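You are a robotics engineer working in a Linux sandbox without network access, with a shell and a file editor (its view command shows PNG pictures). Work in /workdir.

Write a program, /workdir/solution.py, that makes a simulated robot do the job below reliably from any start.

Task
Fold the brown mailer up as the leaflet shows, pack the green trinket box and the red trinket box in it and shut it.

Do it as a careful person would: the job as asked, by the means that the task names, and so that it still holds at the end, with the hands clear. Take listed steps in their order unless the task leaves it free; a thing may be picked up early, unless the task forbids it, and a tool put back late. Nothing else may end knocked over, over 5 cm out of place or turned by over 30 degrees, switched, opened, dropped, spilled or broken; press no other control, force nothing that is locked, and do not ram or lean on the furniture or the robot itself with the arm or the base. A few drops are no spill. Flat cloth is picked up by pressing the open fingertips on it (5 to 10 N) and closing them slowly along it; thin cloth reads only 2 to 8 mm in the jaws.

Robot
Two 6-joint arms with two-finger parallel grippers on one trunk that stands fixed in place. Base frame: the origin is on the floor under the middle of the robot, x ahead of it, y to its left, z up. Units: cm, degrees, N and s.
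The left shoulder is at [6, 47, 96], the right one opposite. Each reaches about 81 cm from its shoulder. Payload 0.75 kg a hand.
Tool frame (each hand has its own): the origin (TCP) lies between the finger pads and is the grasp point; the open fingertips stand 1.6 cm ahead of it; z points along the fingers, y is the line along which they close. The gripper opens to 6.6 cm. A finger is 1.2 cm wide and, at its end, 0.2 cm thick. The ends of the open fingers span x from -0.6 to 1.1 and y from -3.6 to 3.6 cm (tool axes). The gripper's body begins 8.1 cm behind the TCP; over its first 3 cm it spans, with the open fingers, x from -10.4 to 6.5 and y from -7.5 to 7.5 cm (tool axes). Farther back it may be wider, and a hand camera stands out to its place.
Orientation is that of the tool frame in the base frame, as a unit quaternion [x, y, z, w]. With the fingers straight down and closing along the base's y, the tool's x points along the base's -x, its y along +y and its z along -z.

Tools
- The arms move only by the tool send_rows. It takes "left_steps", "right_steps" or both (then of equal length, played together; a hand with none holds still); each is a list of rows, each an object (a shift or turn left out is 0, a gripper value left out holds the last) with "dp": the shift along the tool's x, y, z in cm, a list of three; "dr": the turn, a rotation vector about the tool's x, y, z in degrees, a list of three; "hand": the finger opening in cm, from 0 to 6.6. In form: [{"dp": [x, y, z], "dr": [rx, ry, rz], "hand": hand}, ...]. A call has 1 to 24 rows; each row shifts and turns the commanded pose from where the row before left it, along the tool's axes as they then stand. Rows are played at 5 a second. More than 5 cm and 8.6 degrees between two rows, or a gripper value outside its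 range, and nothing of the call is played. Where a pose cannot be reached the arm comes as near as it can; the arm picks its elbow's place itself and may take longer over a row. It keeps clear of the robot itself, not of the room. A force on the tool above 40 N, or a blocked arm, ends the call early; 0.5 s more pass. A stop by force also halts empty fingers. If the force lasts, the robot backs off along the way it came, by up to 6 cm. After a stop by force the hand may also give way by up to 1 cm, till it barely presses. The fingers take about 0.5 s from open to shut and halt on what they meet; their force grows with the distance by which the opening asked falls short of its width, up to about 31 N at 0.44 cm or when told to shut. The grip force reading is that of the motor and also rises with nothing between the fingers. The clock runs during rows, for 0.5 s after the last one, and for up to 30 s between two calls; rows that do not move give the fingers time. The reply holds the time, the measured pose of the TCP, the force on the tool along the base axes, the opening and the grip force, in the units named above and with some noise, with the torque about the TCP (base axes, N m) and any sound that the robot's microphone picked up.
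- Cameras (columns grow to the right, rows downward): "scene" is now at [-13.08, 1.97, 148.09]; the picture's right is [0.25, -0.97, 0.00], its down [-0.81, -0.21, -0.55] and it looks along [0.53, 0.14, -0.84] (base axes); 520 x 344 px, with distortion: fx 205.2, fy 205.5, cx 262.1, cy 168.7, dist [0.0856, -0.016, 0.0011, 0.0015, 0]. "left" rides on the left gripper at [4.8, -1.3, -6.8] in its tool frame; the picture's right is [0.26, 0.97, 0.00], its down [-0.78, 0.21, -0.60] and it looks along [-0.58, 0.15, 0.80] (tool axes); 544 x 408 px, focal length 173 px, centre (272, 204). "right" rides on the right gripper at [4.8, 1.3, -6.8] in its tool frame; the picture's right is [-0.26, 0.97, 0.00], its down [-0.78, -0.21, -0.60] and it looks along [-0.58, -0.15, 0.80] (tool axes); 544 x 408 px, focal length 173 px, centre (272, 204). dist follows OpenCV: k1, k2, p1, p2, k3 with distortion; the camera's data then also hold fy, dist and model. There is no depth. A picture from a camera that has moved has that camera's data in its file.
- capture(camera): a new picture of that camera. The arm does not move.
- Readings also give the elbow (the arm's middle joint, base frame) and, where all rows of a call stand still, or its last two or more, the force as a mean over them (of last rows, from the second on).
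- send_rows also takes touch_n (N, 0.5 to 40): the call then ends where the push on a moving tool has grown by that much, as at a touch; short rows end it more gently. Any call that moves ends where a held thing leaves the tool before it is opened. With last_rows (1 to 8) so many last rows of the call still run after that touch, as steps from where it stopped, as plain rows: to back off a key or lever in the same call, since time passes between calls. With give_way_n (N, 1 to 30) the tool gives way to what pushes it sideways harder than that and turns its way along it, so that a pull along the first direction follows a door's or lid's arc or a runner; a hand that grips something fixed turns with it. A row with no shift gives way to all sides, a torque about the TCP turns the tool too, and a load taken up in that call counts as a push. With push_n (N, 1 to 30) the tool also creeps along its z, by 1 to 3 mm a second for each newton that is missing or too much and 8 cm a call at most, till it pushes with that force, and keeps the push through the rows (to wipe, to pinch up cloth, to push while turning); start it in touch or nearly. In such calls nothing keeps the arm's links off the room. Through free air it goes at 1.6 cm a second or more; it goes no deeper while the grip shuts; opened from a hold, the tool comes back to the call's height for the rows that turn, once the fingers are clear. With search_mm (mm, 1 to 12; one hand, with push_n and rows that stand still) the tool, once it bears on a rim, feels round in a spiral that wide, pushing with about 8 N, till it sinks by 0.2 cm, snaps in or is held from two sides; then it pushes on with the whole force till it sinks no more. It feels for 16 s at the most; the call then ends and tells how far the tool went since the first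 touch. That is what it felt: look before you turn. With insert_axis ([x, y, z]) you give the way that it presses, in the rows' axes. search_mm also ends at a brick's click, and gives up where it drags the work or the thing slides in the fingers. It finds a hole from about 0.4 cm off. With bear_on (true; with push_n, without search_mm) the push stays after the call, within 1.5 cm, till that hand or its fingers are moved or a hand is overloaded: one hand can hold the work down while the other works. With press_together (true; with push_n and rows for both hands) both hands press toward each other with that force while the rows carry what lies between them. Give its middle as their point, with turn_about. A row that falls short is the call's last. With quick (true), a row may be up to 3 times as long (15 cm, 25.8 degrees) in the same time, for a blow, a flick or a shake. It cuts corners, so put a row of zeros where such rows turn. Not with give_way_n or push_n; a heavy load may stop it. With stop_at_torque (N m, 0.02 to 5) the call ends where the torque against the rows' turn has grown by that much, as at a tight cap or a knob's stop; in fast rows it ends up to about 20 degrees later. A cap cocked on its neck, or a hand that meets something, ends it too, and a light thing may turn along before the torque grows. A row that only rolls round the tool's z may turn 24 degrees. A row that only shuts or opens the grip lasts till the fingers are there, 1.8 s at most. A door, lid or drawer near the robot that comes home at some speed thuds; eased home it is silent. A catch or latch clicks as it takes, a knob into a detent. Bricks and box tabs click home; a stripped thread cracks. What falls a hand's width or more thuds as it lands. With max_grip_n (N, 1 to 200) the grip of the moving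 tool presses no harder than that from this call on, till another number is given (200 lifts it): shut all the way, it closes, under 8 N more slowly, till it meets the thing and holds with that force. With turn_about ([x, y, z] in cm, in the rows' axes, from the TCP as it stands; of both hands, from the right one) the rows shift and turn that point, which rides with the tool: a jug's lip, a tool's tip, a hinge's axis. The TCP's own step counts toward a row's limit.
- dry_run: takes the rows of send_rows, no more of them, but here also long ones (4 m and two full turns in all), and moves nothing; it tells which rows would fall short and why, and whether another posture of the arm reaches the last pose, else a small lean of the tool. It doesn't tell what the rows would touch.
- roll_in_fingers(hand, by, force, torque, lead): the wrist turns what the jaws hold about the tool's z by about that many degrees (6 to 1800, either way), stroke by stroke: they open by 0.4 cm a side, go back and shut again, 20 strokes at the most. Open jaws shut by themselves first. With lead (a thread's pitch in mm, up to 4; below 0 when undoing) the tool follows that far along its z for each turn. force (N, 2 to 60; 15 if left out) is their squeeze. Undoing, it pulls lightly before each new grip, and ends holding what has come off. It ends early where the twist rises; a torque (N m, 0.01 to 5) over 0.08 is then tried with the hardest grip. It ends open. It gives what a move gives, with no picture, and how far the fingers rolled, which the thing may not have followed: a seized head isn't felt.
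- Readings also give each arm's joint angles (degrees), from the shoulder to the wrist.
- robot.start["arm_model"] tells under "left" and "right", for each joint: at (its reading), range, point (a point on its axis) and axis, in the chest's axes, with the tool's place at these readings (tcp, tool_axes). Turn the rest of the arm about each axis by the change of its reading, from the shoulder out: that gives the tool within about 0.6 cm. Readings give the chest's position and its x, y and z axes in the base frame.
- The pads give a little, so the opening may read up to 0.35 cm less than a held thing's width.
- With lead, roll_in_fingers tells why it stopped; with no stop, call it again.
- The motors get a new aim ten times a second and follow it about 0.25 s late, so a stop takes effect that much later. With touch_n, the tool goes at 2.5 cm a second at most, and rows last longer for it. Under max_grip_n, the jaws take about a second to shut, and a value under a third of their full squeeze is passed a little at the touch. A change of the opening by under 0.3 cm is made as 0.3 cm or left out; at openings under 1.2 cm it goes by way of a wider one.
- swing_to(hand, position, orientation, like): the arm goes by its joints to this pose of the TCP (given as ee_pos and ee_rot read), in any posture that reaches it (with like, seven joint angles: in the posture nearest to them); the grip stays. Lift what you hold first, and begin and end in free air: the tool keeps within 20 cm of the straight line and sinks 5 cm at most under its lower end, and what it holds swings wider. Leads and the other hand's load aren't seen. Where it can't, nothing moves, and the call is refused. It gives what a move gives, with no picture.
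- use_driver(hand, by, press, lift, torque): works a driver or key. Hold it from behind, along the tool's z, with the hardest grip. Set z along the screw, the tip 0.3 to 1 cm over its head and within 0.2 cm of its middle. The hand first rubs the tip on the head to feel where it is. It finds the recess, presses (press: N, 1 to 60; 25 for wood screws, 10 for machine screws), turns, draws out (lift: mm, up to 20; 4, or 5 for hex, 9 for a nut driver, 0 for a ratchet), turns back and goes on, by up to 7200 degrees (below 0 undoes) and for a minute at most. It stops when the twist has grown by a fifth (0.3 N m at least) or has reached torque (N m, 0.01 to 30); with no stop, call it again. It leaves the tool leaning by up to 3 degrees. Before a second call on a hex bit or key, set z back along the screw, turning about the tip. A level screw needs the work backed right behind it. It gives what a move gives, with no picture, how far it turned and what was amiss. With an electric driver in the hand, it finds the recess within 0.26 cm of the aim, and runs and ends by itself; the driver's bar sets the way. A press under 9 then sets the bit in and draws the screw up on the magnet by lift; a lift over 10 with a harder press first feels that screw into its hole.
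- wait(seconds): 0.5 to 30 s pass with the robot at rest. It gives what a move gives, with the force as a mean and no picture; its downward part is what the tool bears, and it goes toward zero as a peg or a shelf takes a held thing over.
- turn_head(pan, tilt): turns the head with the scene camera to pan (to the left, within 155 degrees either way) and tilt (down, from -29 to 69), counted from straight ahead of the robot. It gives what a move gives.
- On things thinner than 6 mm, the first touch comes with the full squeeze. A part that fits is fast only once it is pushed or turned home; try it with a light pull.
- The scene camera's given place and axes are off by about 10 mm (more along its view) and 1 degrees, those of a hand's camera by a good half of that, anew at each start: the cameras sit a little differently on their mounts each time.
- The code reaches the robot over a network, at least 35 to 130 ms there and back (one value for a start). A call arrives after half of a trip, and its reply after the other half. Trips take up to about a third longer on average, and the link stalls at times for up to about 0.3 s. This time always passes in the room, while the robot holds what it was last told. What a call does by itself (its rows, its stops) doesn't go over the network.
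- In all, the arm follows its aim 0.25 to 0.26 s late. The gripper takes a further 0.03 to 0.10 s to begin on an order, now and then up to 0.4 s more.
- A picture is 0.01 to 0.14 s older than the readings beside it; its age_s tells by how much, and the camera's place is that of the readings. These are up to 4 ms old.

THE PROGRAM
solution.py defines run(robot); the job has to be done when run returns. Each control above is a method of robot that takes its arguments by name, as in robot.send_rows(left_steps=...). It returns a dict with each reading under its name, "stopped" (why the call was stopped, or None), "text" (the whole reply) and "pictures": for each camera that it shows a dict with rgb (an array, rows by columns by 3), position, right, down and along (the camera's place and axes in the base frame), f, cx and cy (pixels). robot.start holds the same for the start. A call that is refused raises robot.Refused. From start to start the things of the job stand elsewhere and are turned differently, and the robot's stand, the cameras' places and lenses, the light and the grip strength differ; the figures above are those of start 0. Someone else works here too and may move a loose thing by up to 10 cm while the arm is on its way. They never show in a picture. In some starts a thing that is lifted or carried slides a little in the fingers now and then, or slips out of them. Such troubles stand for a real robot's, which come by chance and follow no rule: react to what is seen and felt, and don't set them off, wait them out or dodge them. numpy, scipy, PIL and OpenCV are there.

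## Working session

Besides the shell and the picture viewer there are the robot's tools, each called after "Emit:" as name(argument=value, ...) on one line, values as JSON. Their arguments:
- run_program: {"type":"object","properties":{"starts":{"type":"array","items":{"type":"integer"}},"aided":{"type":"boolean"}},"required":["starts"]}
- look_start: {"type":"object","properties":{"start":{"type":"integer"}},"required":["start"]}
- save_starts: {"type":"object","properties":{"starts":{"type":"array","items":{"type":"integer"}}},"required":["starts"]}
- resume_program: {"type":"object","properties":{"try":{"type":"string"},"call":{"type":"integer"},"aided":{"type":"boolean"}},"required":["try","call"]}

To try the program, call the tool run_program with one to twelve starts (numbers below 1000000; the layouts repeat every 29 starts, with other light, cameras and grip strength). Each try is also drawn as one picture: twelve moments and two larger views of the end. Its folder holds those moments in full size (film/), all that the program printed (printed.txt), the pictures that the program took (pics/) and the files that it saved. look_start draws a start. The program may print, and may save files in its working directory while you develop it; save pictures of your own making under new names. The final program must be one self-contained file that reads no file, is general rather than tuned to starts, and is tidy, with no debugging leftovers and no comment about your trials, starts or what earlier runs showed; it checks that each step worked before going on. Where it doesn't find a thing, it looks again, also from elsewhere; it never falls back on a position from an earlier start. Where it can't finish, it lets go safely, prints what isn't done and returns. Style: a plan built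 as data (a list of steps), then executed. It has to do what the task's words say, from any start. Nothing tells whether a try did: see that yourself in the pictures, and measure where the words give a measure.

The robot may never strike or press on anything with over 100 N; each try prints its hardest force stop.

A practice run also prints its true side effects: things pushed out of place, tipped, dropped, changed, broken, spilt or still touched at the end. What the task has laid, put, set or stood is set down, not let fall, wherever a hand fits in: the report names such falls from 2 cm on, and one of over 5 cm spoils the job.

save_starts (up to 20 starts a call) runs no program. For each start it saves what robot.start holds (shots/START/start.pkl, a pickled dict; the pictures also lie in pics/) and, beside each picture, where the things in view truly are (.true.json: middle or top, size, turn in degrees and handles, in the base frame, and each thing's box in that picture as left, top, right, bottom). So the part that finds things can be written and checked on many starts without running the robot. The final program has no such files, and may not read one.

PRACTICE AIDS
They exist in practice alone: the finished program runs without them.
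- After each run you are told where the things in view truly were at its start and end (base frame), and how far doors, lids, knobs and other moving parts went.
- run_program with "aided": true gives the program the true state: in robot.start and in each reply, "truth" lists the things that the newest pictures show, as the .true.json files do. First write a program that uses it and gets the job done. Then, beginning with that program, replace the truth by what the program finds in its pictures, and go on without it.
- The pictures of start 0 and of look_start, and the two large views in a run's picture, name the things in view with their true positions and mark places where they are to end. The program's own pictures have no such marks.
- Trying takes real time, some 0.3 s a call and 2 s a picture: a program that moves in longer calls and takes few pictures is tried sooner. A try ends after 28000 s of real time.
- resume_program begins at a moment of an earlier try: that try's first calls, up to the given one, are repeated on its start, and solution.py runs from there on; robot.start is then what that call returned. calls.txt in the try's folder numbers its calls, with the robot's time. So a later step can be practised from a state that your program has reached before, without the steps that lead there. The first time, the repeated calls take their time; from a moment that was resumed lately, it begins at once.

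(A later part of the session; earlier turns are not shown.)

```bash
cd /workdir && cat dev/plan.py dev/fold.py dev/push.py dev/wall.py dev/lift.py
```

```text
LIMITS = np.array([[-170, 170], [-100, 68], [10, 170], [-168, 168], [12, 122], [-168, 168]])
def _skin():
    g = np.mgrid[-20:20:0.9, -11:27:0.9].reshape(2, -1).T; k = LABELS[((g[:, 1] + 13) * 20).astype(int), ((g[:, 0] + 21) * 20).astype(int)]
    half = len(RIM) // 2
    return np.vstack([np.c_[g, 0 * k][k >= 0], RIM[:half] * [1, 1, 0]]), np.r_[k[k >= 0], RIM_OWNER[:half]]
SKIN, SKIN_OWNER = _skin()
def skin(m):
    R, t = m.frames()[:2]; return np.einsum('nij,nj->ni', R[SKIN_OWNER], SKIN) + t[SKIN_OWNER]
BODY = np.array([[-0.5, 0, -10.35, 1.8, 7.5, 1.1], [-5.3, 0, -13.1, 5.9, 2.3, 2.2], [3.4, 0, -9.9, 2.6, 2.4, 1.0], [-1, 0, -20, 3.4, 3.8, 5.0]])
BODY_POINTS = np.vstack([b[:3] + b[3:] * np.stack(np.meshgrid(*[np.linspace(-1, 1, int(h / 1.6) + 2) for h in b[3:]]), -1).reshape(-1, 3) for b in BODY])
@functools.lru_cache(None)
def finger_points(opening, step=0.25):
    s = np.r_[np.arange(-0.1, 3, step), np.arange(3, 7.6, 2 * step)]
    return np.vstack([np.c_[x, b * (opening / 2 + y), -s] for x in (np.minimum(0.5 + 0.26 * s, 2.2), -np.minimum(0.5 + 0.4 * s, 3.0)) for b in (1, -1) for y in (0.095 * s, np.minimum(0.22 + 0.43 * s, 2.5))])
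def hand_gaps(X, opening):
    """Distances of points (in the tool's axes, from between the fingertips) to the fingers and to the hand's body."""
    u, s, big = abs(X[:, 1]) - opening / 2, -X[:, 2], np.maximum; t = np.minimum(s, 6.3); x = abs(X[:, 0] + 0.07 * t) - 0.5 - 0.33 * t
    finger = big(big(big(0.095 * s - u, (u - 0.22 - 0.43 * s) * 0.92), big(u - 2.5, x * 0.95)), big(-0.1 - s, s - 9.3))
    return finger, functools.reduce(np.minimum, [box_gap(X - b[:3], b[3:]) for b in BODY])
def box_gap(X, half):
    d = abs(X) - half; return np.maximum(np.maximum(d[:, 0], d[:, 1]), d[:, 2])
def bulk(a, q, opening):
    """Points of the fingers, the hand's body and the forearm's middle line."""
    p, R, _, pt = chain(a.h, q + a.zero); p = p + R @ a.tip + a.base
    return p + finger_points(round(opening, 1), 0.5) @ R.T, p + BODY_POINTS @ R.T, pt[2] + (pt[3] - pt[2]) * np.linspace(0, 1, 13)[:, None], p, R
def sweep(a, poses):
    """The room that an arm takes up in several postures (joints, opening), thinned out."""
    parts = [bulk(a, q, o) for q, o in poses]; thin = lambda X, size: X[np.unique(np.round(X / size), axis=0, return_index=True)[1]]
    return thin(np.vstack([x for b in parts for x in b[:2]]), 1.2), thin(np.vstack([b[2] for b in parts]), 2.0)

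class World:
    """What the arms have to keep clear of: the mailer, and other things as boxes (centre, axes, half size)."""
    def __init__(s, m):
        s.m = m; s.things = {'platform': (np.array([0, 0, 74.0]), np.eye(3), np.array([18.8, 70, 9.3]))}
    def gaps(s, a, q, opening, cloud, touch, other):
        fingers, body, arm, p, R = bulk(a, q, opening)
        def near(X):
            X = (X - p) @ R; ok = box_gap(X - [-2, 0, -12], np.array([12.5, 11.5, 15])) < 0; return ok, hand_gaps(X[ok], opening)
        yield min(body[:, 2].min() - TABLE_Z - 1.2, 9 if 'table' in touch else fingers[:, 2].min() - TABLE_Z - 0.2)
        if other:
            f, b = near(other[0])[1]; yield min(b.min(initial=9) - 1.7, f.min(initial=9) - 1.0)
            yield min(np.min(hand_gaps((other[1] - p) @ R, opening)) - 6.0, cdist(np.vstack(other), arm[4::2]).min() - 6.0)
        ok, (f, b) = near(cloud[0]); allowed = np.array([n in touch for n in NAMES])
        yield min(b.min(initial=9) - 0.7, f[~allowed[cloud[1][ok]]].min(initial=9) - 0.4)
        for name, (c, A, half) in s.things.items():
            yield min(box_gap((body - c) @ A, half).min() - 1.0, box_gap((arm - c) @ A, half).min() - 5.0,
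                      9 if name in touch else box_gap((fingers - c) @ A, half).min() - 0.6)
    def room(s, a, q, opening, cloud, touch=(), other=None, least=-np.inf):
        """By how much the arm is clearer than it has to be. touch: what the fingers may meet."""
        room = 9.0
        for gap in s.gaps(a, q, opening, cloud, touch, other):
            room = min(room, gap)
            if room < least: break
        return room

class Mark:
    """A pose on a stroke, with the mailer's shape there and what the fingers may touch."""
    def __init__(s, p, R, opening, m, touch=(), load=None, alone=False):
        s.p, s.R, s.opening, s.m, s.touch, s.load, s.alone = p, R, opening, m, touch, np.zeros(3) if load is None else load, alone
    def __iter__(s): return iter((s.p, s.R, s.opening, s.load))
def cloud_of(m):
    if isinstance(m, tuple): return m
    key = (m.pos.tobytes(), m.R.tobytes(), m.ang.tobytes())
    if getattr(m, 'key', None) != key: m.key, m.cloud = key, (skin(m), SKIN_OWNER)
    return m.cloud
def joined(shapes):
    X, k = map(np.concatenate, zip(*map(cloud_of, shapes))); ix = np.unique(np.c_[np.round(X / 0.6), k], axis=0, return_index=True)[1]
    return X[ix], k[ix]
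def strain(q):
    """How awkward a posture is: stretched, near a joint's stop or near the wrist's dead point."""
    return (max(0, 45 - q[2]) / 20) ** 2 + (max(0, 30 - q[4]) / 14) ** 2 + (max(0, q[1] - 58) / 9) ** 2 + (max(0, abs(q[5]) - 130) / 50) ** 2 + (max(0, q[2] - 140) / 15) ** 2
def postures(a, marks):
    out = []
    for k in marks:
        q = a.solve(k.p, k.R)
        if q is None or (q < LIMITS[:, 0]).any() or (q > LIMITS[:, 1]).any() or (out and abs(q - out[-1]).max() > 100): return None
        out.append(q)
    return out
def tightness(gap): return 2.5 * max(0, 1 - gap) ** 2
def best_strokes(world, options, other=None, count=1, least=-0.25, limit=np.inf):
    """The cheapest clear strokes. options: (cost, arm, function that gives the marks or None[, the strain already counted])."""
    found = []
    for cost, a, make, *known in sorted(options, key=lambda o: o[0]):
        bar = found[count - 1][0] if len(found) >= count else limit
        if cost >= bar: break
        marks = make(); qs = marks and postures(a, marks)
        if not qs: continue
        cost += max(map(strain, qs)) - (known[0] if known else 0); gap = 1.0
        for k, q in list(zip(marks, qs))[::-1]:
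            if gap < least or cost + tightness(gap) >= bar: break
            gap = min(gap, world.room(a, q, k.opening, cloud_of(k.m), k.touch, None if k.alone else other, least))
        if gap >= least and cost + tightness(gap) < bar: found = sorted(found + [(cost + tightness(gap), a, marks, gap)], key=lambda o: o[0])
    return found
@functools.lru_cache(None)
def attitudes(leans=(0, 12, 24, 36, 48), turn=30):
    return [(lean, rot(lean * np.array([cosd(az), sind(az), 0])) @ np.diag([-1.0, 1, -1]) @ Rz(spin))
            for lean in leans for az in range(0, 360 if lean else 1, 30) for spin in range(0, 360, turn)]
def reach_cost(a, p, R):
    q = a.solve(p, R); return np.inf if q is None or (q < LIMITS[:, 0] - 6).any() or (q > LIMITS[:, 1] + 6).any() else strain(q)

def raised(a, q, height, radius=99.0):
    """The posture with the fingertips at least that high, and the wrist no farther out than radius."""
    p, R = a.pose(q); p = p + max(0, TABLE_Z + height - p[2]) * UP; w = p - R[:, 2] * (HAND + 1.5) - SH[a.h]
    r = math.hypot(*w[:2]); p[:2] -= w[:2] / r * max(0, r - min(radius, math.sqrt(max(58.5 ** 2 - w[2] ** 2, 100))))
    up = a.solve(p, R)
    return q if up is None or abs(up - q).max() > 110 or (up < LIMITS[:, 0] - 4).any() or (up > LIMITS[:, 1] + 3).any() else up
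def route(world, a, q1, opening, other):
    """Postures that lead from the arm's goal to q1 through free air."""
    cloud = cloud_of(world.m); q0 = a.goal; wide = max(opening, a.opening); best = (-np.inf, None)
    room = lambda q: min(world.room(a, q, o, cloud, (), other) for o in {round(opening, 1), round(a.opening, 1)})
    ends = [(a.pose(q)[0], room(q)) for q in (q0, q1)]
    for h0, h1, radius in [(0, 0, 99)] + [(h, k, r) for r in (99, 40, 28) for h, k in ((10, 10), (17, 17), (26, 0), (0, 26), (26, 26), (32, 32))]:
        via = [q0, raised(a, q0, h0), raised(a, q0, h0, radius), raised(a, q1, h1, radius), raised(a, q1, h1), q1]; worst = np.inf
        for u, v in zip(via, via[1:]):
            n = int(abs((v - u) * [1, 1, 0.9, 0.4, 0.45, 0.25]).max() / 1.6)
            for t in np.arange(1, n + 1) / max(n, 1):
                q = u + (v - u) * t; p = a.pose(q)[0]
                need = min([1.5] + [g - 0.3 + 0.2 * np.linalg.norm(p - e) for e, g in ends]); worst = min(worst, room(q) - need)
                if worst < best[0]: break
        if worst > best[0]: best = worst, [v for u, v in zip(via, via[1:]) if abs(v - u).max() > 0.01]
        if worst >= 0: break
    if best[0] < -1.4: raise Trouble('no free way for the %s arm' % a.h)
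    return best[1]
def travel(rig, world, a, q1, opening):
    b = rig.other(a); rows, q0 = [], a.goal; a.planted = False
    for q in route(world, a, q1, opening, sweep(b, [(b.q, b.opening)])):
        rows += [(v, None, np.zeros(3)) for v in rig.blend(a, q0, q)]; q0 = q
    rows += [(q1, None, np.zeros(3))]; rows[len(rows) // 2] = (rows[len(rows) // 2][0], opening, np.zeros(3))
    if not rig.play({a: rows}): raise Trouble('the %s arm was stopped on its way' % a.h)

TOP = TABLE_Z + THICK
def lowest(R, opening):
    """The fingers' lowest point, from between the fingertips."""
    P = finger_points(opening) @ R.T; return P[P[:, 2].argmin()]
def hold_options(a, m, cloud, spots, panel='floor'):
    def make(p, R):
        p = p - lowest(R, 0)[2] * UP
        return [Mark(p + 2.5 * UP - 0.5 * R[:, 2], R, 0, m), Mark(p, R, 0, cloud, ('floor', panel, 'table'))]
    for cost, x, y in spots:
        p = m.at(panel, x, y, THICK / 2)
        for lean, R in attitudes((0, 14, 28, 42), 45):
            e = reach_cost(a, p, R)
            if e < 3: yield cost + (lean / 45) ** 2 + e, a, lambda p=p, R=R: make(p, R), e
def wall_holds(a, m, cloud, spots):
    """The jaws take the front wall from above and press it down."""
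    up = m.copy(F=max(m['F'], 87))
    def make(x, R): return [Mark(m.at('F', x, -9.0) - 4 * R[:, 2], R, 2.6, m), Mark(m.at('F', x, -9.0), R, 2.6, m, ('F',)), Mark(up.at('F', x, -9.0), R, 0.3, cloud, ('F',))]
    for cost, x in spots:
        for side in (0, 15, -15, 30, -30, 42, -42):
            for out in (0, 10):
                for flip in (1, -1): yield cost + (side / 40) ** 2 + out / 30, a, lambda x=x, R=m.R @ rot([out, 0, 0]) @ rot([0, side, 0]) @ frame(-UP, y=[0, flip, 0]): make(x, R)
def holds_for(m, floor=(), wall=()):
    def options(b, marks):
        cloud = joined([k.m for k in marks]); return list(hold_options(b, m, cloud, floor)) + list(wall_holds(b, m, cloud, wall))
    return options
def plan_pair(rig, world, options, holders, what='', count=4):
    """A stroke for one hand and a place where the other one holds the mailer down meanwhile."""
    best, holds, options = None, {}, list(options)
    strokes = [x for arm in rig.arms for x in best_strokes(world, [o for o in options if o[1] is arm], count=count, limit=8)]
    for cost, a, marks, gap in sorted(strokes, key=lambda x: x[0]):
        if best and cost + 0.2 > best[0]: break
        if a not in holds: holds[a] = holders(rig.other(a), marks)
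        hold = best_strokes(world, holds[a], sweep(a, [(a.solve(k.p, k.R), k.opening) for k in marks]), limit=best[0] - cost if best else 6)
        if hold: best = cost + hold[0][0], a, marks, hold[0][2], gap, hold[0][3]
    if best is None: raise Trouble('no room for both hands to ' + what)
    QUIET or log('plan', what, best[1].h, 'cost %.2f gaps %.2f %.2f' % (best[0], *best[4:]), 'z', best[2][1].R[:, 2] @ world.m.R, 'x', best[2][1].R[:, 0] @ world.m.R, 'hold', (best[3][-1].p - world.m.pos) @ world.m.R, best[3][-1].R[:, 2] @ world.m.R)
    return (*best[1:4], best[0])
def plan_beside(rig, w, a, options, what):
    """The stroke for one hand while the other one stays where it is."""
    b = rig.other(a); found = best_strokes(w, [o for o in options if o[1] is a], sweep(b, [(b.q, b.opening)]), least=-0.9, limit=14)
    if not found: raise Trouble('no room to ' + what)
    QUIET or log('replan', what, 'cost %.2f gap %.2f' % (found[0][0], found[0][3]), 'z', found[0][2][1].R[:, 2] @ w.m.R)
    return found[0][2]
def go_to(rig, world, a, mark, tol=0.12):
    travel(rig, world, a, a.solve(mark.p, mark.R), mark.opening); rig.settle(a, tol)
def bear_down(rig, a, force):
    load = force
    for _ in range(3):
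        rig.press(a, -load * UP)
        if abs(a.force[2] - force) < 3: break
        load = min(force + 10, load + 0.8 * (force - a.force[2]))
def hold_down(rig, world, a, marks, force):
    go_to(rig, world, a, marks[0], 0.2); p, R = marks[-1].p, marks[-1].R
    if len(marks) == 2:
        rig.move(a, [(p + 0.7 * UP, R)], speed=0.8); rig.move(a, [(p, R, None, -6 * UP)], speed=0.4); bear_down(rig, a, force)
    else:
        rig.move(a, [marks[1]], speed=1.2); rig.settle(a); rig.grip(a, 0, max_grip_n=200); rig.move(a, [(p, R, None, -6 * UP)], speed=0.4); bear_down(rig, a, force)
def let_go(rig, a, marks):
    if len(marks) == 2: rig.move(a, [(marks[1].p + 0.2 * UP, marks[1].R), marks[0]], speed=1.0)
    else:
        k = marks[2]; rig.move(a, [(k.p, k.R)], speed=0.8); rig.grip(a, marks[1].opening); rig.move(a, [(k.p - 4 * k.R[:, 2], k.R)], speed=1.2)

def straighten(rig, w):
    a, marks = choose(w, [o for a in rig.arms for o in wall_holds(a, w.m, cloud_of(w.m), [(0.1 * abs(x), x) for x in (-2.2, 2.2, -4.2, 4.2)])], 'straighten'); make_room(rig, w, a, marks)
    hold_down(rig, w, a, marks, 10); let_go(rig, a, marks); look(rig, w, a)

def hook_axes(d, forward, side, flip):
    """Tool axes for a finger whose inner face pushes along d."""
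    e = np.cross(UP, d); return rot(side * d) @ rot(-forward * e) @ frame(-UP, y=d * flip)
def hook_point(R, d, opening):
    """The lowest point on the inner edge of that finger's tip, from between the fingertips."""
    y = -np.sign(R[:, 1] @ d) * opening / 2; P = np.array([[x, y, 0.1] for x in (-0.5, 0.5)]) @ R.T
    return np.r_[P.mean(0)[:2], lowest(R, opening)[2]]
WORLD = []; QUIET = []

CREASE = {'F': 1.13, 'B': 1.13, 'L': 1.0, 'T': 0.94, 'e': 0.33, 'o': 0.79, 't': 0.75, 'i': 0.75, 'w': 0.7}
def set_by(angle): return max(0.0, 0.58 * (angle - 13))
def moment(name, angle, rest):
    """What it takes (N cm) to bend a crease to that angle from where it rests."""
    return CREASE[name[-1]] * max(0.0, angle - max(rest, set_by(angle) if angle > 13 else -90))
def bearing(s, panel, x, y, R, opening=0.0, finger=0):
    """Where the hand is when a finger bears on the panel's outer face at (x, y), and the way it pushes."""
    A, t = (v[IDX[panel]] for v in s.frames()[:2]); p = A @ [x, y, 0] + t - R[:, 1] * finger * opening / 2
    P = finger_points(round(opening, 1)); P = (p + P[P[:, 1] * finger >= 0] @ R.T - t) @ A
    u = np.clip((P[:, :2] + [21, 13]) * 20, 0, 839).astype(int); on = LABELS[u[:, 1], u[:, 0]] == IDX[panel]
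    return p - A[:, 2] * (P[on, 2].max(initial=0) + THICK / 2), A[:, 2]
def braced(b, load): return [(b.goal, None, np.r_[-0.6 * load[:2], b.load[2]])]
def brace(rig, b, load): rig.play({b: braced(b, load)})
def follow(rig, a, marks, each=1, speed=0.8, most=10.0, extra=None, holder=None, **options):
< truncated lines 221-243 >
...A = lambda s: s.frames()[0][IDX['F']]; R = lambda s: A(s) @ rot([0, 0, side]) @ frame([0, 1, 0], y=[0, 0, flip]); at = lambda s: s.at('F', x, -9.0)
        return [Mark(at(m) - 4.5 * R(m)[:, 2], R(m), 3.0, m)] + [Mark(at(s), R(s), 3.0, s, ('F',)) for s in shapes]
    a, marks = choose(w, [(abs(x) / 10 + (side / 30) ** 2, a, lambda x=x, side=side, flip=flip: make(x, side, flip))
                          for a in rig.arms for x in (-2.4, 2.4, -5, 5) for side in (0, 20, -20, 35, -35) for flip in (1, -1)], 'carry'); make_room(rig, w, a, marks)
    go_to(rig, w, a, marks[0]); rig.move(a, [marks[1]], speed=1.2); rig.settle(a); rig.grip(a, 0, max_grip_n=200); trace(rig, a, 'grip')
    rig.move(a, [(k.p + 0.15 * UP, k.R) for k in marks[2:]], speed=1.2, turn=3); rig.move(a, [(marks[-1].p, marks[-1].R)]); rig.settle(a); rig.grip(a, 3.0)
    rig.move(a, [(marks[-1].p - 5 * marks[-1].R[:, 2], marks[-1].R)], speed=1.5); look(rig, w, a)

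def ear_options(rig, m, ear, top):
    """The shut fingers take an ear round by its outer face."""
    sx = -1 if ear[0] == 'l' else 1; sy = -1 if ear[1] == 'f' else 1; rest = m[ear]; angles = np.linspace(rest, top, math.ceil((top - rest) / 18) + 1)
    wall = lambda t: {'F': 86} if sy < 0 else {'B': m['B'] + (min(m['B'], 18) - m['B']) * ramp(t, 100, 175)}
    shapes = [m.copy(**{ear: t}, **wall(t)) for t in angles]; normals = [s.frames()[0][IDX[ear]][:, 2] for s in shapes]; spot = (sx * 11.7, -8.1) if sy < 0 else (sx * 11.9, 9.2)
    def make(R):
        marks = []
        for t, s in zip(angles, shapes):
            p, push = bearing(s, ear, *spot, R); marks.append(Mark(p, R, 0, s, (ear, PANELS[ear][0]) if t > 150 else (ear,), push * moment(ear, t, rest) / 3.7))
        start = marks[0].p - 0.7 * normals[0]
        return [Mark(start - 4 * R[:, 2], R, 0, m), Mark(start, R, 0, m)] + marks
    for lean, R in attitudes((0, 14, 28, 42, 54, 64), 30):
        away = max(-R[:, 2] @ n for n in normals)
        for a in rig.arms if away < 0.45 else ():
            e = max(reach_cost(a, s.at(ear, *spot), R) for s in (shapes[0], shapes[-1]))
            if e < 3: yield (lean / 70) ** 2 + 3 * max(0, away) ** 2 + e, a, lambda R=R: make(R), e
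def plan_ear(rig, w, ear, top=174):
    m = w.m; sx = -1 if ear[0] == 'l' else 1
    return plan_pair(rig, w, ear_options(rig, m, ear, top), holds_for(m, [(0.08 * abs(x - 1), -sx * x, y) for x in (-1, 2, 5) for y in (-2, 1)] * (ear[1] == 'b'), [(0.1 * x, -sx * x) for x in (2.2, 4.2, 6)] * (ear[1] == 'f')), 'fold ' + ear)
def fold_ear(rig, w, ear, top=174):
    a, marks, hold, _ = plan_ear(rig, w, ear, top); b = rig.other(a); make_room(rig, w, b, hold); hold_down(rig, w, b, hold, 22)
    trace(rig, b, 'hold'); go_to(rig, w, a, marks[0]); rig.move(a, [marks[1]], speed=1.5); follow(rig, a, marks[2:], most=5, holder=b)
    back = [k for k in marks[-2:1:-1] if k.m[ear] > set_by(top) - 25]
    follow(rig, a, [Mark(k.p, k.R, 0, k.m, (), k.load * ramp(-i, 1 - len(back), 1)) for i, k in enumerate(back)], each=9, speed=1.5, holder=b)
    withdraw(rig, a, -5 * marks[0].R[:, 2]); let_go(rig, b, hold); look(rig, w, a)

def curled(m, side, outer, rolled):
    top = min(max(m[side + 't'], 0.5 * rolled if rolled < 28 else 0.8 * rolled - 8), 95)
    return m.copy(**{side + 'o': outer, side + 't': top, side + 'i': rolled - top}, **{side + e: max(m[side + e], outer) for e in ('fe', 'be')})
def side_force(m, s, side, point):
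    """The force at a point of the inner wall that holds the side flap in the shape s."""
    _, _, axes, pivots = s.frames(); names = [side + n for n in 'oti']; arms = np.array([np.cross(axes[IDX[n]], point - pivots[IDX[n]]) for n in names])
    need = np.array([moment(n, s[n], m[n]) for n in names]); return np.linalg.solve(arms.T @ arms + 1.0 * np.eye(3), arms.T @ need)
def back_options(a, m, ear, leans=(0,)):
    """The jaws take a back ear as a handle, swing the back wall up by it and press the ear down on the floor."""
    sx = -1 if ear[0] == 'l' else 1; rest = m['B']; angles = np.linspace(rest, 92, math.ceil((92 - rest) / 13) + 1); touch = (ear, 'floor', ear[0] + 'o', 'table')
    def make(first, last, out, flip):
        marks = []
        for t in angles:
            s = m.copy(B=t, **{ear: 90}); p = s.at(ear, sx * 11.2, 7.5); _, y, z = (p - s.at('B', 0, 5.65)) @ m.R; need = moment('B', t, rest)
            lean = last + (first - last) * (92 - t) / 92; R = m.R @ rot([0, sx * out * ramp(t, 40, 92), 0]) @ rot([lean, 0, 0]) @ frame(-UP, y=[flip, 0, 0])
            push = np.clip((need + 18 * y) / z, 0, 8); down = 18 if push else 24 if t > 91 else need / -y
            marks.append(Mark(p, R, 0.3, s, touch, m.R @ [0, -push, -down], t < 91))
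        k = marks[0]; at = m.at(ear, sx * 11.2, 7.5)
        return [Mark(at - 3.5 * k.R[:, 2], k.R, 3.5, m, alone=True), Mark(at, k.R, 3.5, m, touch, alone=True)] + marks
    for first in (-30, -15):
        for last in (5, 12, 20, 28):
            for out in leans:
                for flip in (1, -1): yield ((last - 20) / 30) ** 2 + 0.01 * (first + 30) + (out / 20) ** 2, a, lambda x=(first, last, out, flip): make(*x)
def take_back(rig, w, a, marks):
    go_to(rig, w, a, marks[0]); rig.move(a, [marks[1]], speed=1.2); rig.settle(a); rig.grip(a, 0, max_grip_n=200); trace(rig, a, 'grip', True)
    for k in marks[2:]: k.opening = None
    follow(rig, a, marks[2:], most=6); bear_down(rig, a, 24)
def leave_back(rig, w, a, marks):
    back = [k for k in marks[2:] if k.m['B'] > 42][::-1]; rig.move(a, [(k.p, k.R, None, k.load * ramp(k.m['B'], 45, 100)) for k in back[1:]], speed=1.2)
    withdraw(rig, a, opening=3.0); rig.grip(a, 3.0); withdraw(rig, a, -4 * a.pose()[1][:, 2])
def raise_back(rig, w):
    a, marks = choose(w, [o for a in rig.arms for ear in ('lbe', 'rbe') for o in back_options(a, w.m, ear)], 'raise B'); make_room(rig, w, a, marks)
    take_back(rig, w, a, marks); leave_back(rig, w, a, marks); look(rig, w, a)

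def roll_options(rig, m, side):
    """One fingertip rolls the inner wall over the ears while the other finger backs the outer wall."""
    sx = -1 if side == 'l' else 1; d = -sx * m.R[:, 0]; inner = side + 'i'; touch = (side + 'o', side + 't', inner, side + 'fe', side + 'be'); o0, u0 = m[side + 'o'], m[side + 't'] + m[inner]
    def make(out, forward, y, flip):
        marks = []
        for outer, rolled, lean in ((o0, u0, 1), (0.6 * o0 + 28, 0.6 * u0 + 22, 1), (72, 55, 1), (84, 68, 1), (92, 80, 1), (92, 90, 1), (92, 102, 1), (92, 116, 1), (91, 134, 0.8), (90, 152, 0.5), (90, 168, 0.2), (90, 180, 0)):
            lean = 6 + lean * (out - 6); s = curled(m, side, outer, max(rolled, u0)); R = m.R @ rot([0, sx * lean, 0]) @ rot([forward, 0, 0]) @ frame(-UP, y=[flip, 0, 0]); finger = np.sign(R[:, 1] @ d)
            p = bearing(s, inner, sx * 17.9, y, R, 0.0, finger)[0]; back = s.at(side + 'o', sx * 12.5, 0, -THICK / 2)
            o = 5.5 if rolled < 75 else min(6.5, (p - back) @ d / cosd(lean)); off = R[:, 1] * finger * o / 2
            marks.append(Mark(p - off, R, max(o, 1.2), s, touch, wrench(side_force(m, s, side, p) * ramp(rolled, 180, 135) + 3 * d * (rolled > 75) * ramp(rolled, 180, 135), off)))
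        k = marks[0]; away = m.frames()[0][IDX[inner]][:, 2] * [1, 1, 0] + 0.3 * d
        return [Mark(k.p - away - 3.5 * k.R[:, 2], k.R, k.opening, m), Mark(k.p - away, k.R, k.opening, m)] + marks
    for a in rig.arms:
        for out in (12, 20):
            for forward in (0, 8, 16, 24, 32):
                for y in (0.0, -1.5):
                    for flip in (1, -1): yield (forward / 28) ** 2 - 0.1 * y + (20 - out) / 8, a, lambda x=(out, forward, y, flip): make(*x)
def plan_roll(rig, w, side):
    m = w.m; far = 'l' if side == 'r' else 'r'; sx = -1 if side == 'l' else 1
    if m['B'] > 75: return plan_pair(rig, w, roll_options(rig, m, side), holds_for(m, [(0.1 * (6 - x), -sx * x, y) for x in (2, 4) for y in (-2, 1)], [(0.1 * x, -sx * x) for x in (2.2, 4.5)]), 'roll ' + side)
    up = m.copy(B=92, **{far + 'be': 90})
    return plan_pair(rig, w, roll_options(rig, up, side), lambda b, marks: list(back_options(b, m, far + 'be')), 'roll ' + side)
def roll_side(rig, w, side):
    a, marks, hold, _ = plan_roll(rig, w, side); b = rig.other(a); by_ear = len(hold) > 3; make_room(rig, w, b, hold)
    if by_ear:
        take_back(rig, w, b, hold); home = b.pose(); turn = rot(-9 * w.m.R[:, 0]); rig.move(b, [(home[0] + (turn - np.eye(3)) @ w.m.R @ [0, -3.2, 1.5], turn @ home[1], None, -7 * UP)], speed=0.3)
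    else: hold_down(rig, w, b, hold, 18)
    truth_update(rig, w); marks = plan_beside(rig, w, a, roll_options(rig, w.m.copy(B=90), side), 'roll')
    trace(rig, b, 'hold'); go_to(rig, w, a, marks[0]); rig.move(a, [marks[1]], speed=1.5); checkpoint(rig, w.m, 'held')
    extra = follow(rig, a, marks[2:6], each=1, most=3, holder=b, max_grip_n=200)
    checkpoint(rig, w.m, 'half')
    follow(rig, a, marks[6:], each=1, most=5, extra=extra, holder=b); checkpoint(rig, w.m, 'shut'); rig.grip(a, 0, max_grip_n=8); trace(rig, a, 'pinch', True); rig.view(a, tag='t'); checkpoint(rig, w.m, 'pinch')
    withdraw(rig, a, opening=3.0); rig.grip(a, 3.0); trace(rig, a, 'open', True); withdraw(rig, a, -6.5 * a.pose()[1][:, 2]); checkpoint(rig, w.m, 'rolled')
    if by_ear: withdraw(rig, b, opening=2.5); rig.grip(b, 2.5); withdraw(rig, b, -6 * b.pose()[1][:, 2])
    else: let_go(rig, b, hold)
    look(rig, w, a)

EDGES = {'F': (5.65, 5.32, (-2.6, 2.6, -5.0), 10), 'be': (8.0, 5.35, (7.9,), 6), 'i': (14.3, 5.27, (0.0,), 7)}
def inward(m, name): return m.R[:, 1] if name == 'F' else m.R[:, 0] * (1 if name[0] == 'l' else -1)
def bending_force(m, s, names, point):
    """The force at a point that holds these creases in the shape s."""
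    _, _, axes, pivots = s.frames(); arms = np.array([np.cross(axes[IDX[n]], point - pivots[IDX[n]]) for n in names])
    need = np.array([moment(n, s[n], m[n]) for n in names]); return np.linalg.solve(arms.T @ arms + 1.0 * np.eye(3), arms.T @ need)
def lift_options(rig, m, name, top):
    """The inner face of a finger takes a flap by its edge and carries it round to the angle top."""
    crease, reach, spots, squeeze = EDGES[name if name == 'F' else name[1:]]; sx = -1 if name[0] == 'l' else 1; side = name[0]
    d = inward(m, name); spot = lambda r, y: (y, -crease - r) if name == 'F' else (sx * (crease + r), y); flat = lying(m, name)
    if name[-1] == 'i':
        hinges = side + 'o', side + 't', name; steps = (2, 3), (5, 8), (9, 13), (14, 21), (20, 30), (27, 36), (35, 41), (46, 46), (58, 51), (70, 56), (82, 62)
        shapes = [curled(m, side, o, max(u, m[name] + m[side + 't'])) for o, u in steps if m[side + 'o'] < o <= (35 if flat else top)]
    else:
        hinges = name,; angles = (5, 11, 18, 27, 38) if flat else [t for t in (20, 30, 42, 55, 70, 85, 100, 115, 130, 143, 155) if t < top - 4] + [top]
        shapes = [m.copy(**{name: t}) for t in angles if t > m[name] + 2]
    def make(R, y):
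        finger = -np.sign(R[:, 1] @ d); edge = m.at(name, *spot(reach, y), -THICK / 2); lap = 0 if flat else min(1.3, edge[2] - TABLE_Z - 0.15)
        grab = lambda s: s.at(name, *spot(reach, y), -THICK / 2) + lap * R[:, 2] / -R[2, 2] + 0.095 * lap * d
        start = grab(m) - 0.5 * d - hook_point(R, d, 6.0 if flat else 3.6); start[2] += (TABLE_Z - edge[2]) * flat; touch = (*hinges, 'table')
        marks = [Mark(start - 0.3 * d - 2.5 * R[:, 2], R, 6.0 if flat else 3.6, m), Mark(start, R, 6.0 if flat else 3.6, m, touch)]; off = hook_point(R, d, 3.6)
        for s in shapes:
            slope = sum(s[n] for n in hinges); radius = reach - lap - (1.7 - lap) * ramp(slope, 75, 115); along = unit(s.at(name, *spot(0, y)) - s.at(name, *spot(1, y)))
            p = bearing(s, name, *spot(radius, y), R, 3.6, finger)[0] if slope > 68 and not flat else grab(s) - off
            force = bending_force(m, s, hinges, s.at(name, *spot(reach if slope < 68 else radius, y)))
            marks.append(Mark(p, R, 3.6, s, touch, wrench(force + along * max(0, squeeze - force @ d) * (ramp(slope, 75, 30) if flat else ramp(slope, 70, 10)), off)))
        return marks
    for k, y in enumerate(spots):
        for a in rig.arms:
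            for lean in (0, 5, -5, 10, -10) if flat else (0, 10, -10, 20, -20):
                for flip in (1, -1): yield 0.2 * k + (lean / (8 if flat else 20)) ** 2, a, lambda R=hook_axes(d, 5.5 if flat else 12, lean, flip), y=y: make(R, y)
def lying(m, name):
    crease, reach = EDGES[name if name == 'F' else name[1:]][:2]
    return m.at(name, *((3, -crease - reach) if name == 'F' else ((crease + reach) * (-1 if name[0] == 'l' else 1), 7.9 * (name[-1] == 'e'))))[2] < TABLE_Z + 1.1
def plan_lift(rig, w, name, top):
    m = w.m; sx = -1 if name[0] == 'l' else 1
    if name == 'F': holds = holds_for(m, [(0.05 * abs(x - 3) + 0.1 * abs(y), x, y) for x in (1, 4, 6.5) for y in (-1, 1.5)])
    elif name[-1] == 'e': holds = holds_for(m, [(0.05 * x + 0.1 * (8 - y), -sx * x, y) for x in (1, 4, 6.5) for y in (8, 4)])
    else: holds = holds_for(m, [(0.1 * (x + 3), -sx * x, y) for x in (-1, 1, 3) for y in (-1.5, 0.5)], [(0.6 + 0.1 * x, -sx * x) for x in (2.2, 4)])
    return plan_pair(rig, w, lift_options(rig, m, name, top), holds, 'lift ' + name)
def pry(rig, a, b, marks, d, squeeze):
    """The gripper's own force limit keeps the finger against the card's edge while the arm lifts it."""
    k = marks[1]; rig.move(a, [(k.p + 0.6 * UP, k.R)], speed=1.0); rig.settle(a); rig.move(a, [(k.p - 0.35 * UP, k.R, None, -UP)], speed=0.3); trace(rig, a, 'land')
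    rise = min(0.2, (a.pose()[0] - k.p) @ UP) * UP; rig.press(a, 0 * UP, 0, max_grip_n=1.5); brace(rig, b, squeeze * d)
    rig.press(a, squeeze * d, 0, max_grip_n=squeeze / 2); trace(rig, a, 'squeeze'); shift = rise + ((a.pose()[0] - k.p) @ d + 0.7) * d
    for k in marks[2:]:
        if a.opening < 1.6: break
        rig.move(a, [(k.p + shift, k.R, None, k.load)], speed=0.4); trace(rig, a, 'pry', True)
    brace(rig, b, 0 * d); withdraw(rig, a, -0.8 * d, -0.8 * d + 3 * UP, opening=5.0)
def lift(rig, w, name, top):
    m = w.m; a, marks, hold, _ = plan_lift(rig, w, name, top); b = rig.other(a); make_room(rig, w, b, hold); d = inward(m, name)
    hold_down(rig, w, b, hold, 22); trace(rig, b, 'hold'); go_to(rig, w, a, marks[0])
    if lying(m, name): pry(rig, a, b, marks, d, EDGES[name if name == 'F' else name[1:]][3])
    else:
        rig.move(a, [marks[1]], speed=1.0); rig.settle(a); k = marks[1]; first = Mark(k.p + 0.55 * d, k.R, k.opening, m, (), marks[2].load * [1, 1, 0, 0, 0, 0])
        follow(rig, a, [first] + marks[2:], most=5, holder=b)
        back = [k for k in marks[-2:1:-1] if k.m[name[0] + 'o' if name[-1] == 'i' else name] > set_by(top) - 14]
        follow(rig, a, [Mark(k.p, k.R, k.opening, k.m, (), k.load * ramp(-i, 1 - len(back), 1)) for i, k in enumerate(back)], each=9, speed=1.5, holder=b)
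        withdraw(rig, a, -1.0 * d, -1.0 * d + 5 * UP)
    let_go(rig, b, hold); look(rig, w, a)
```

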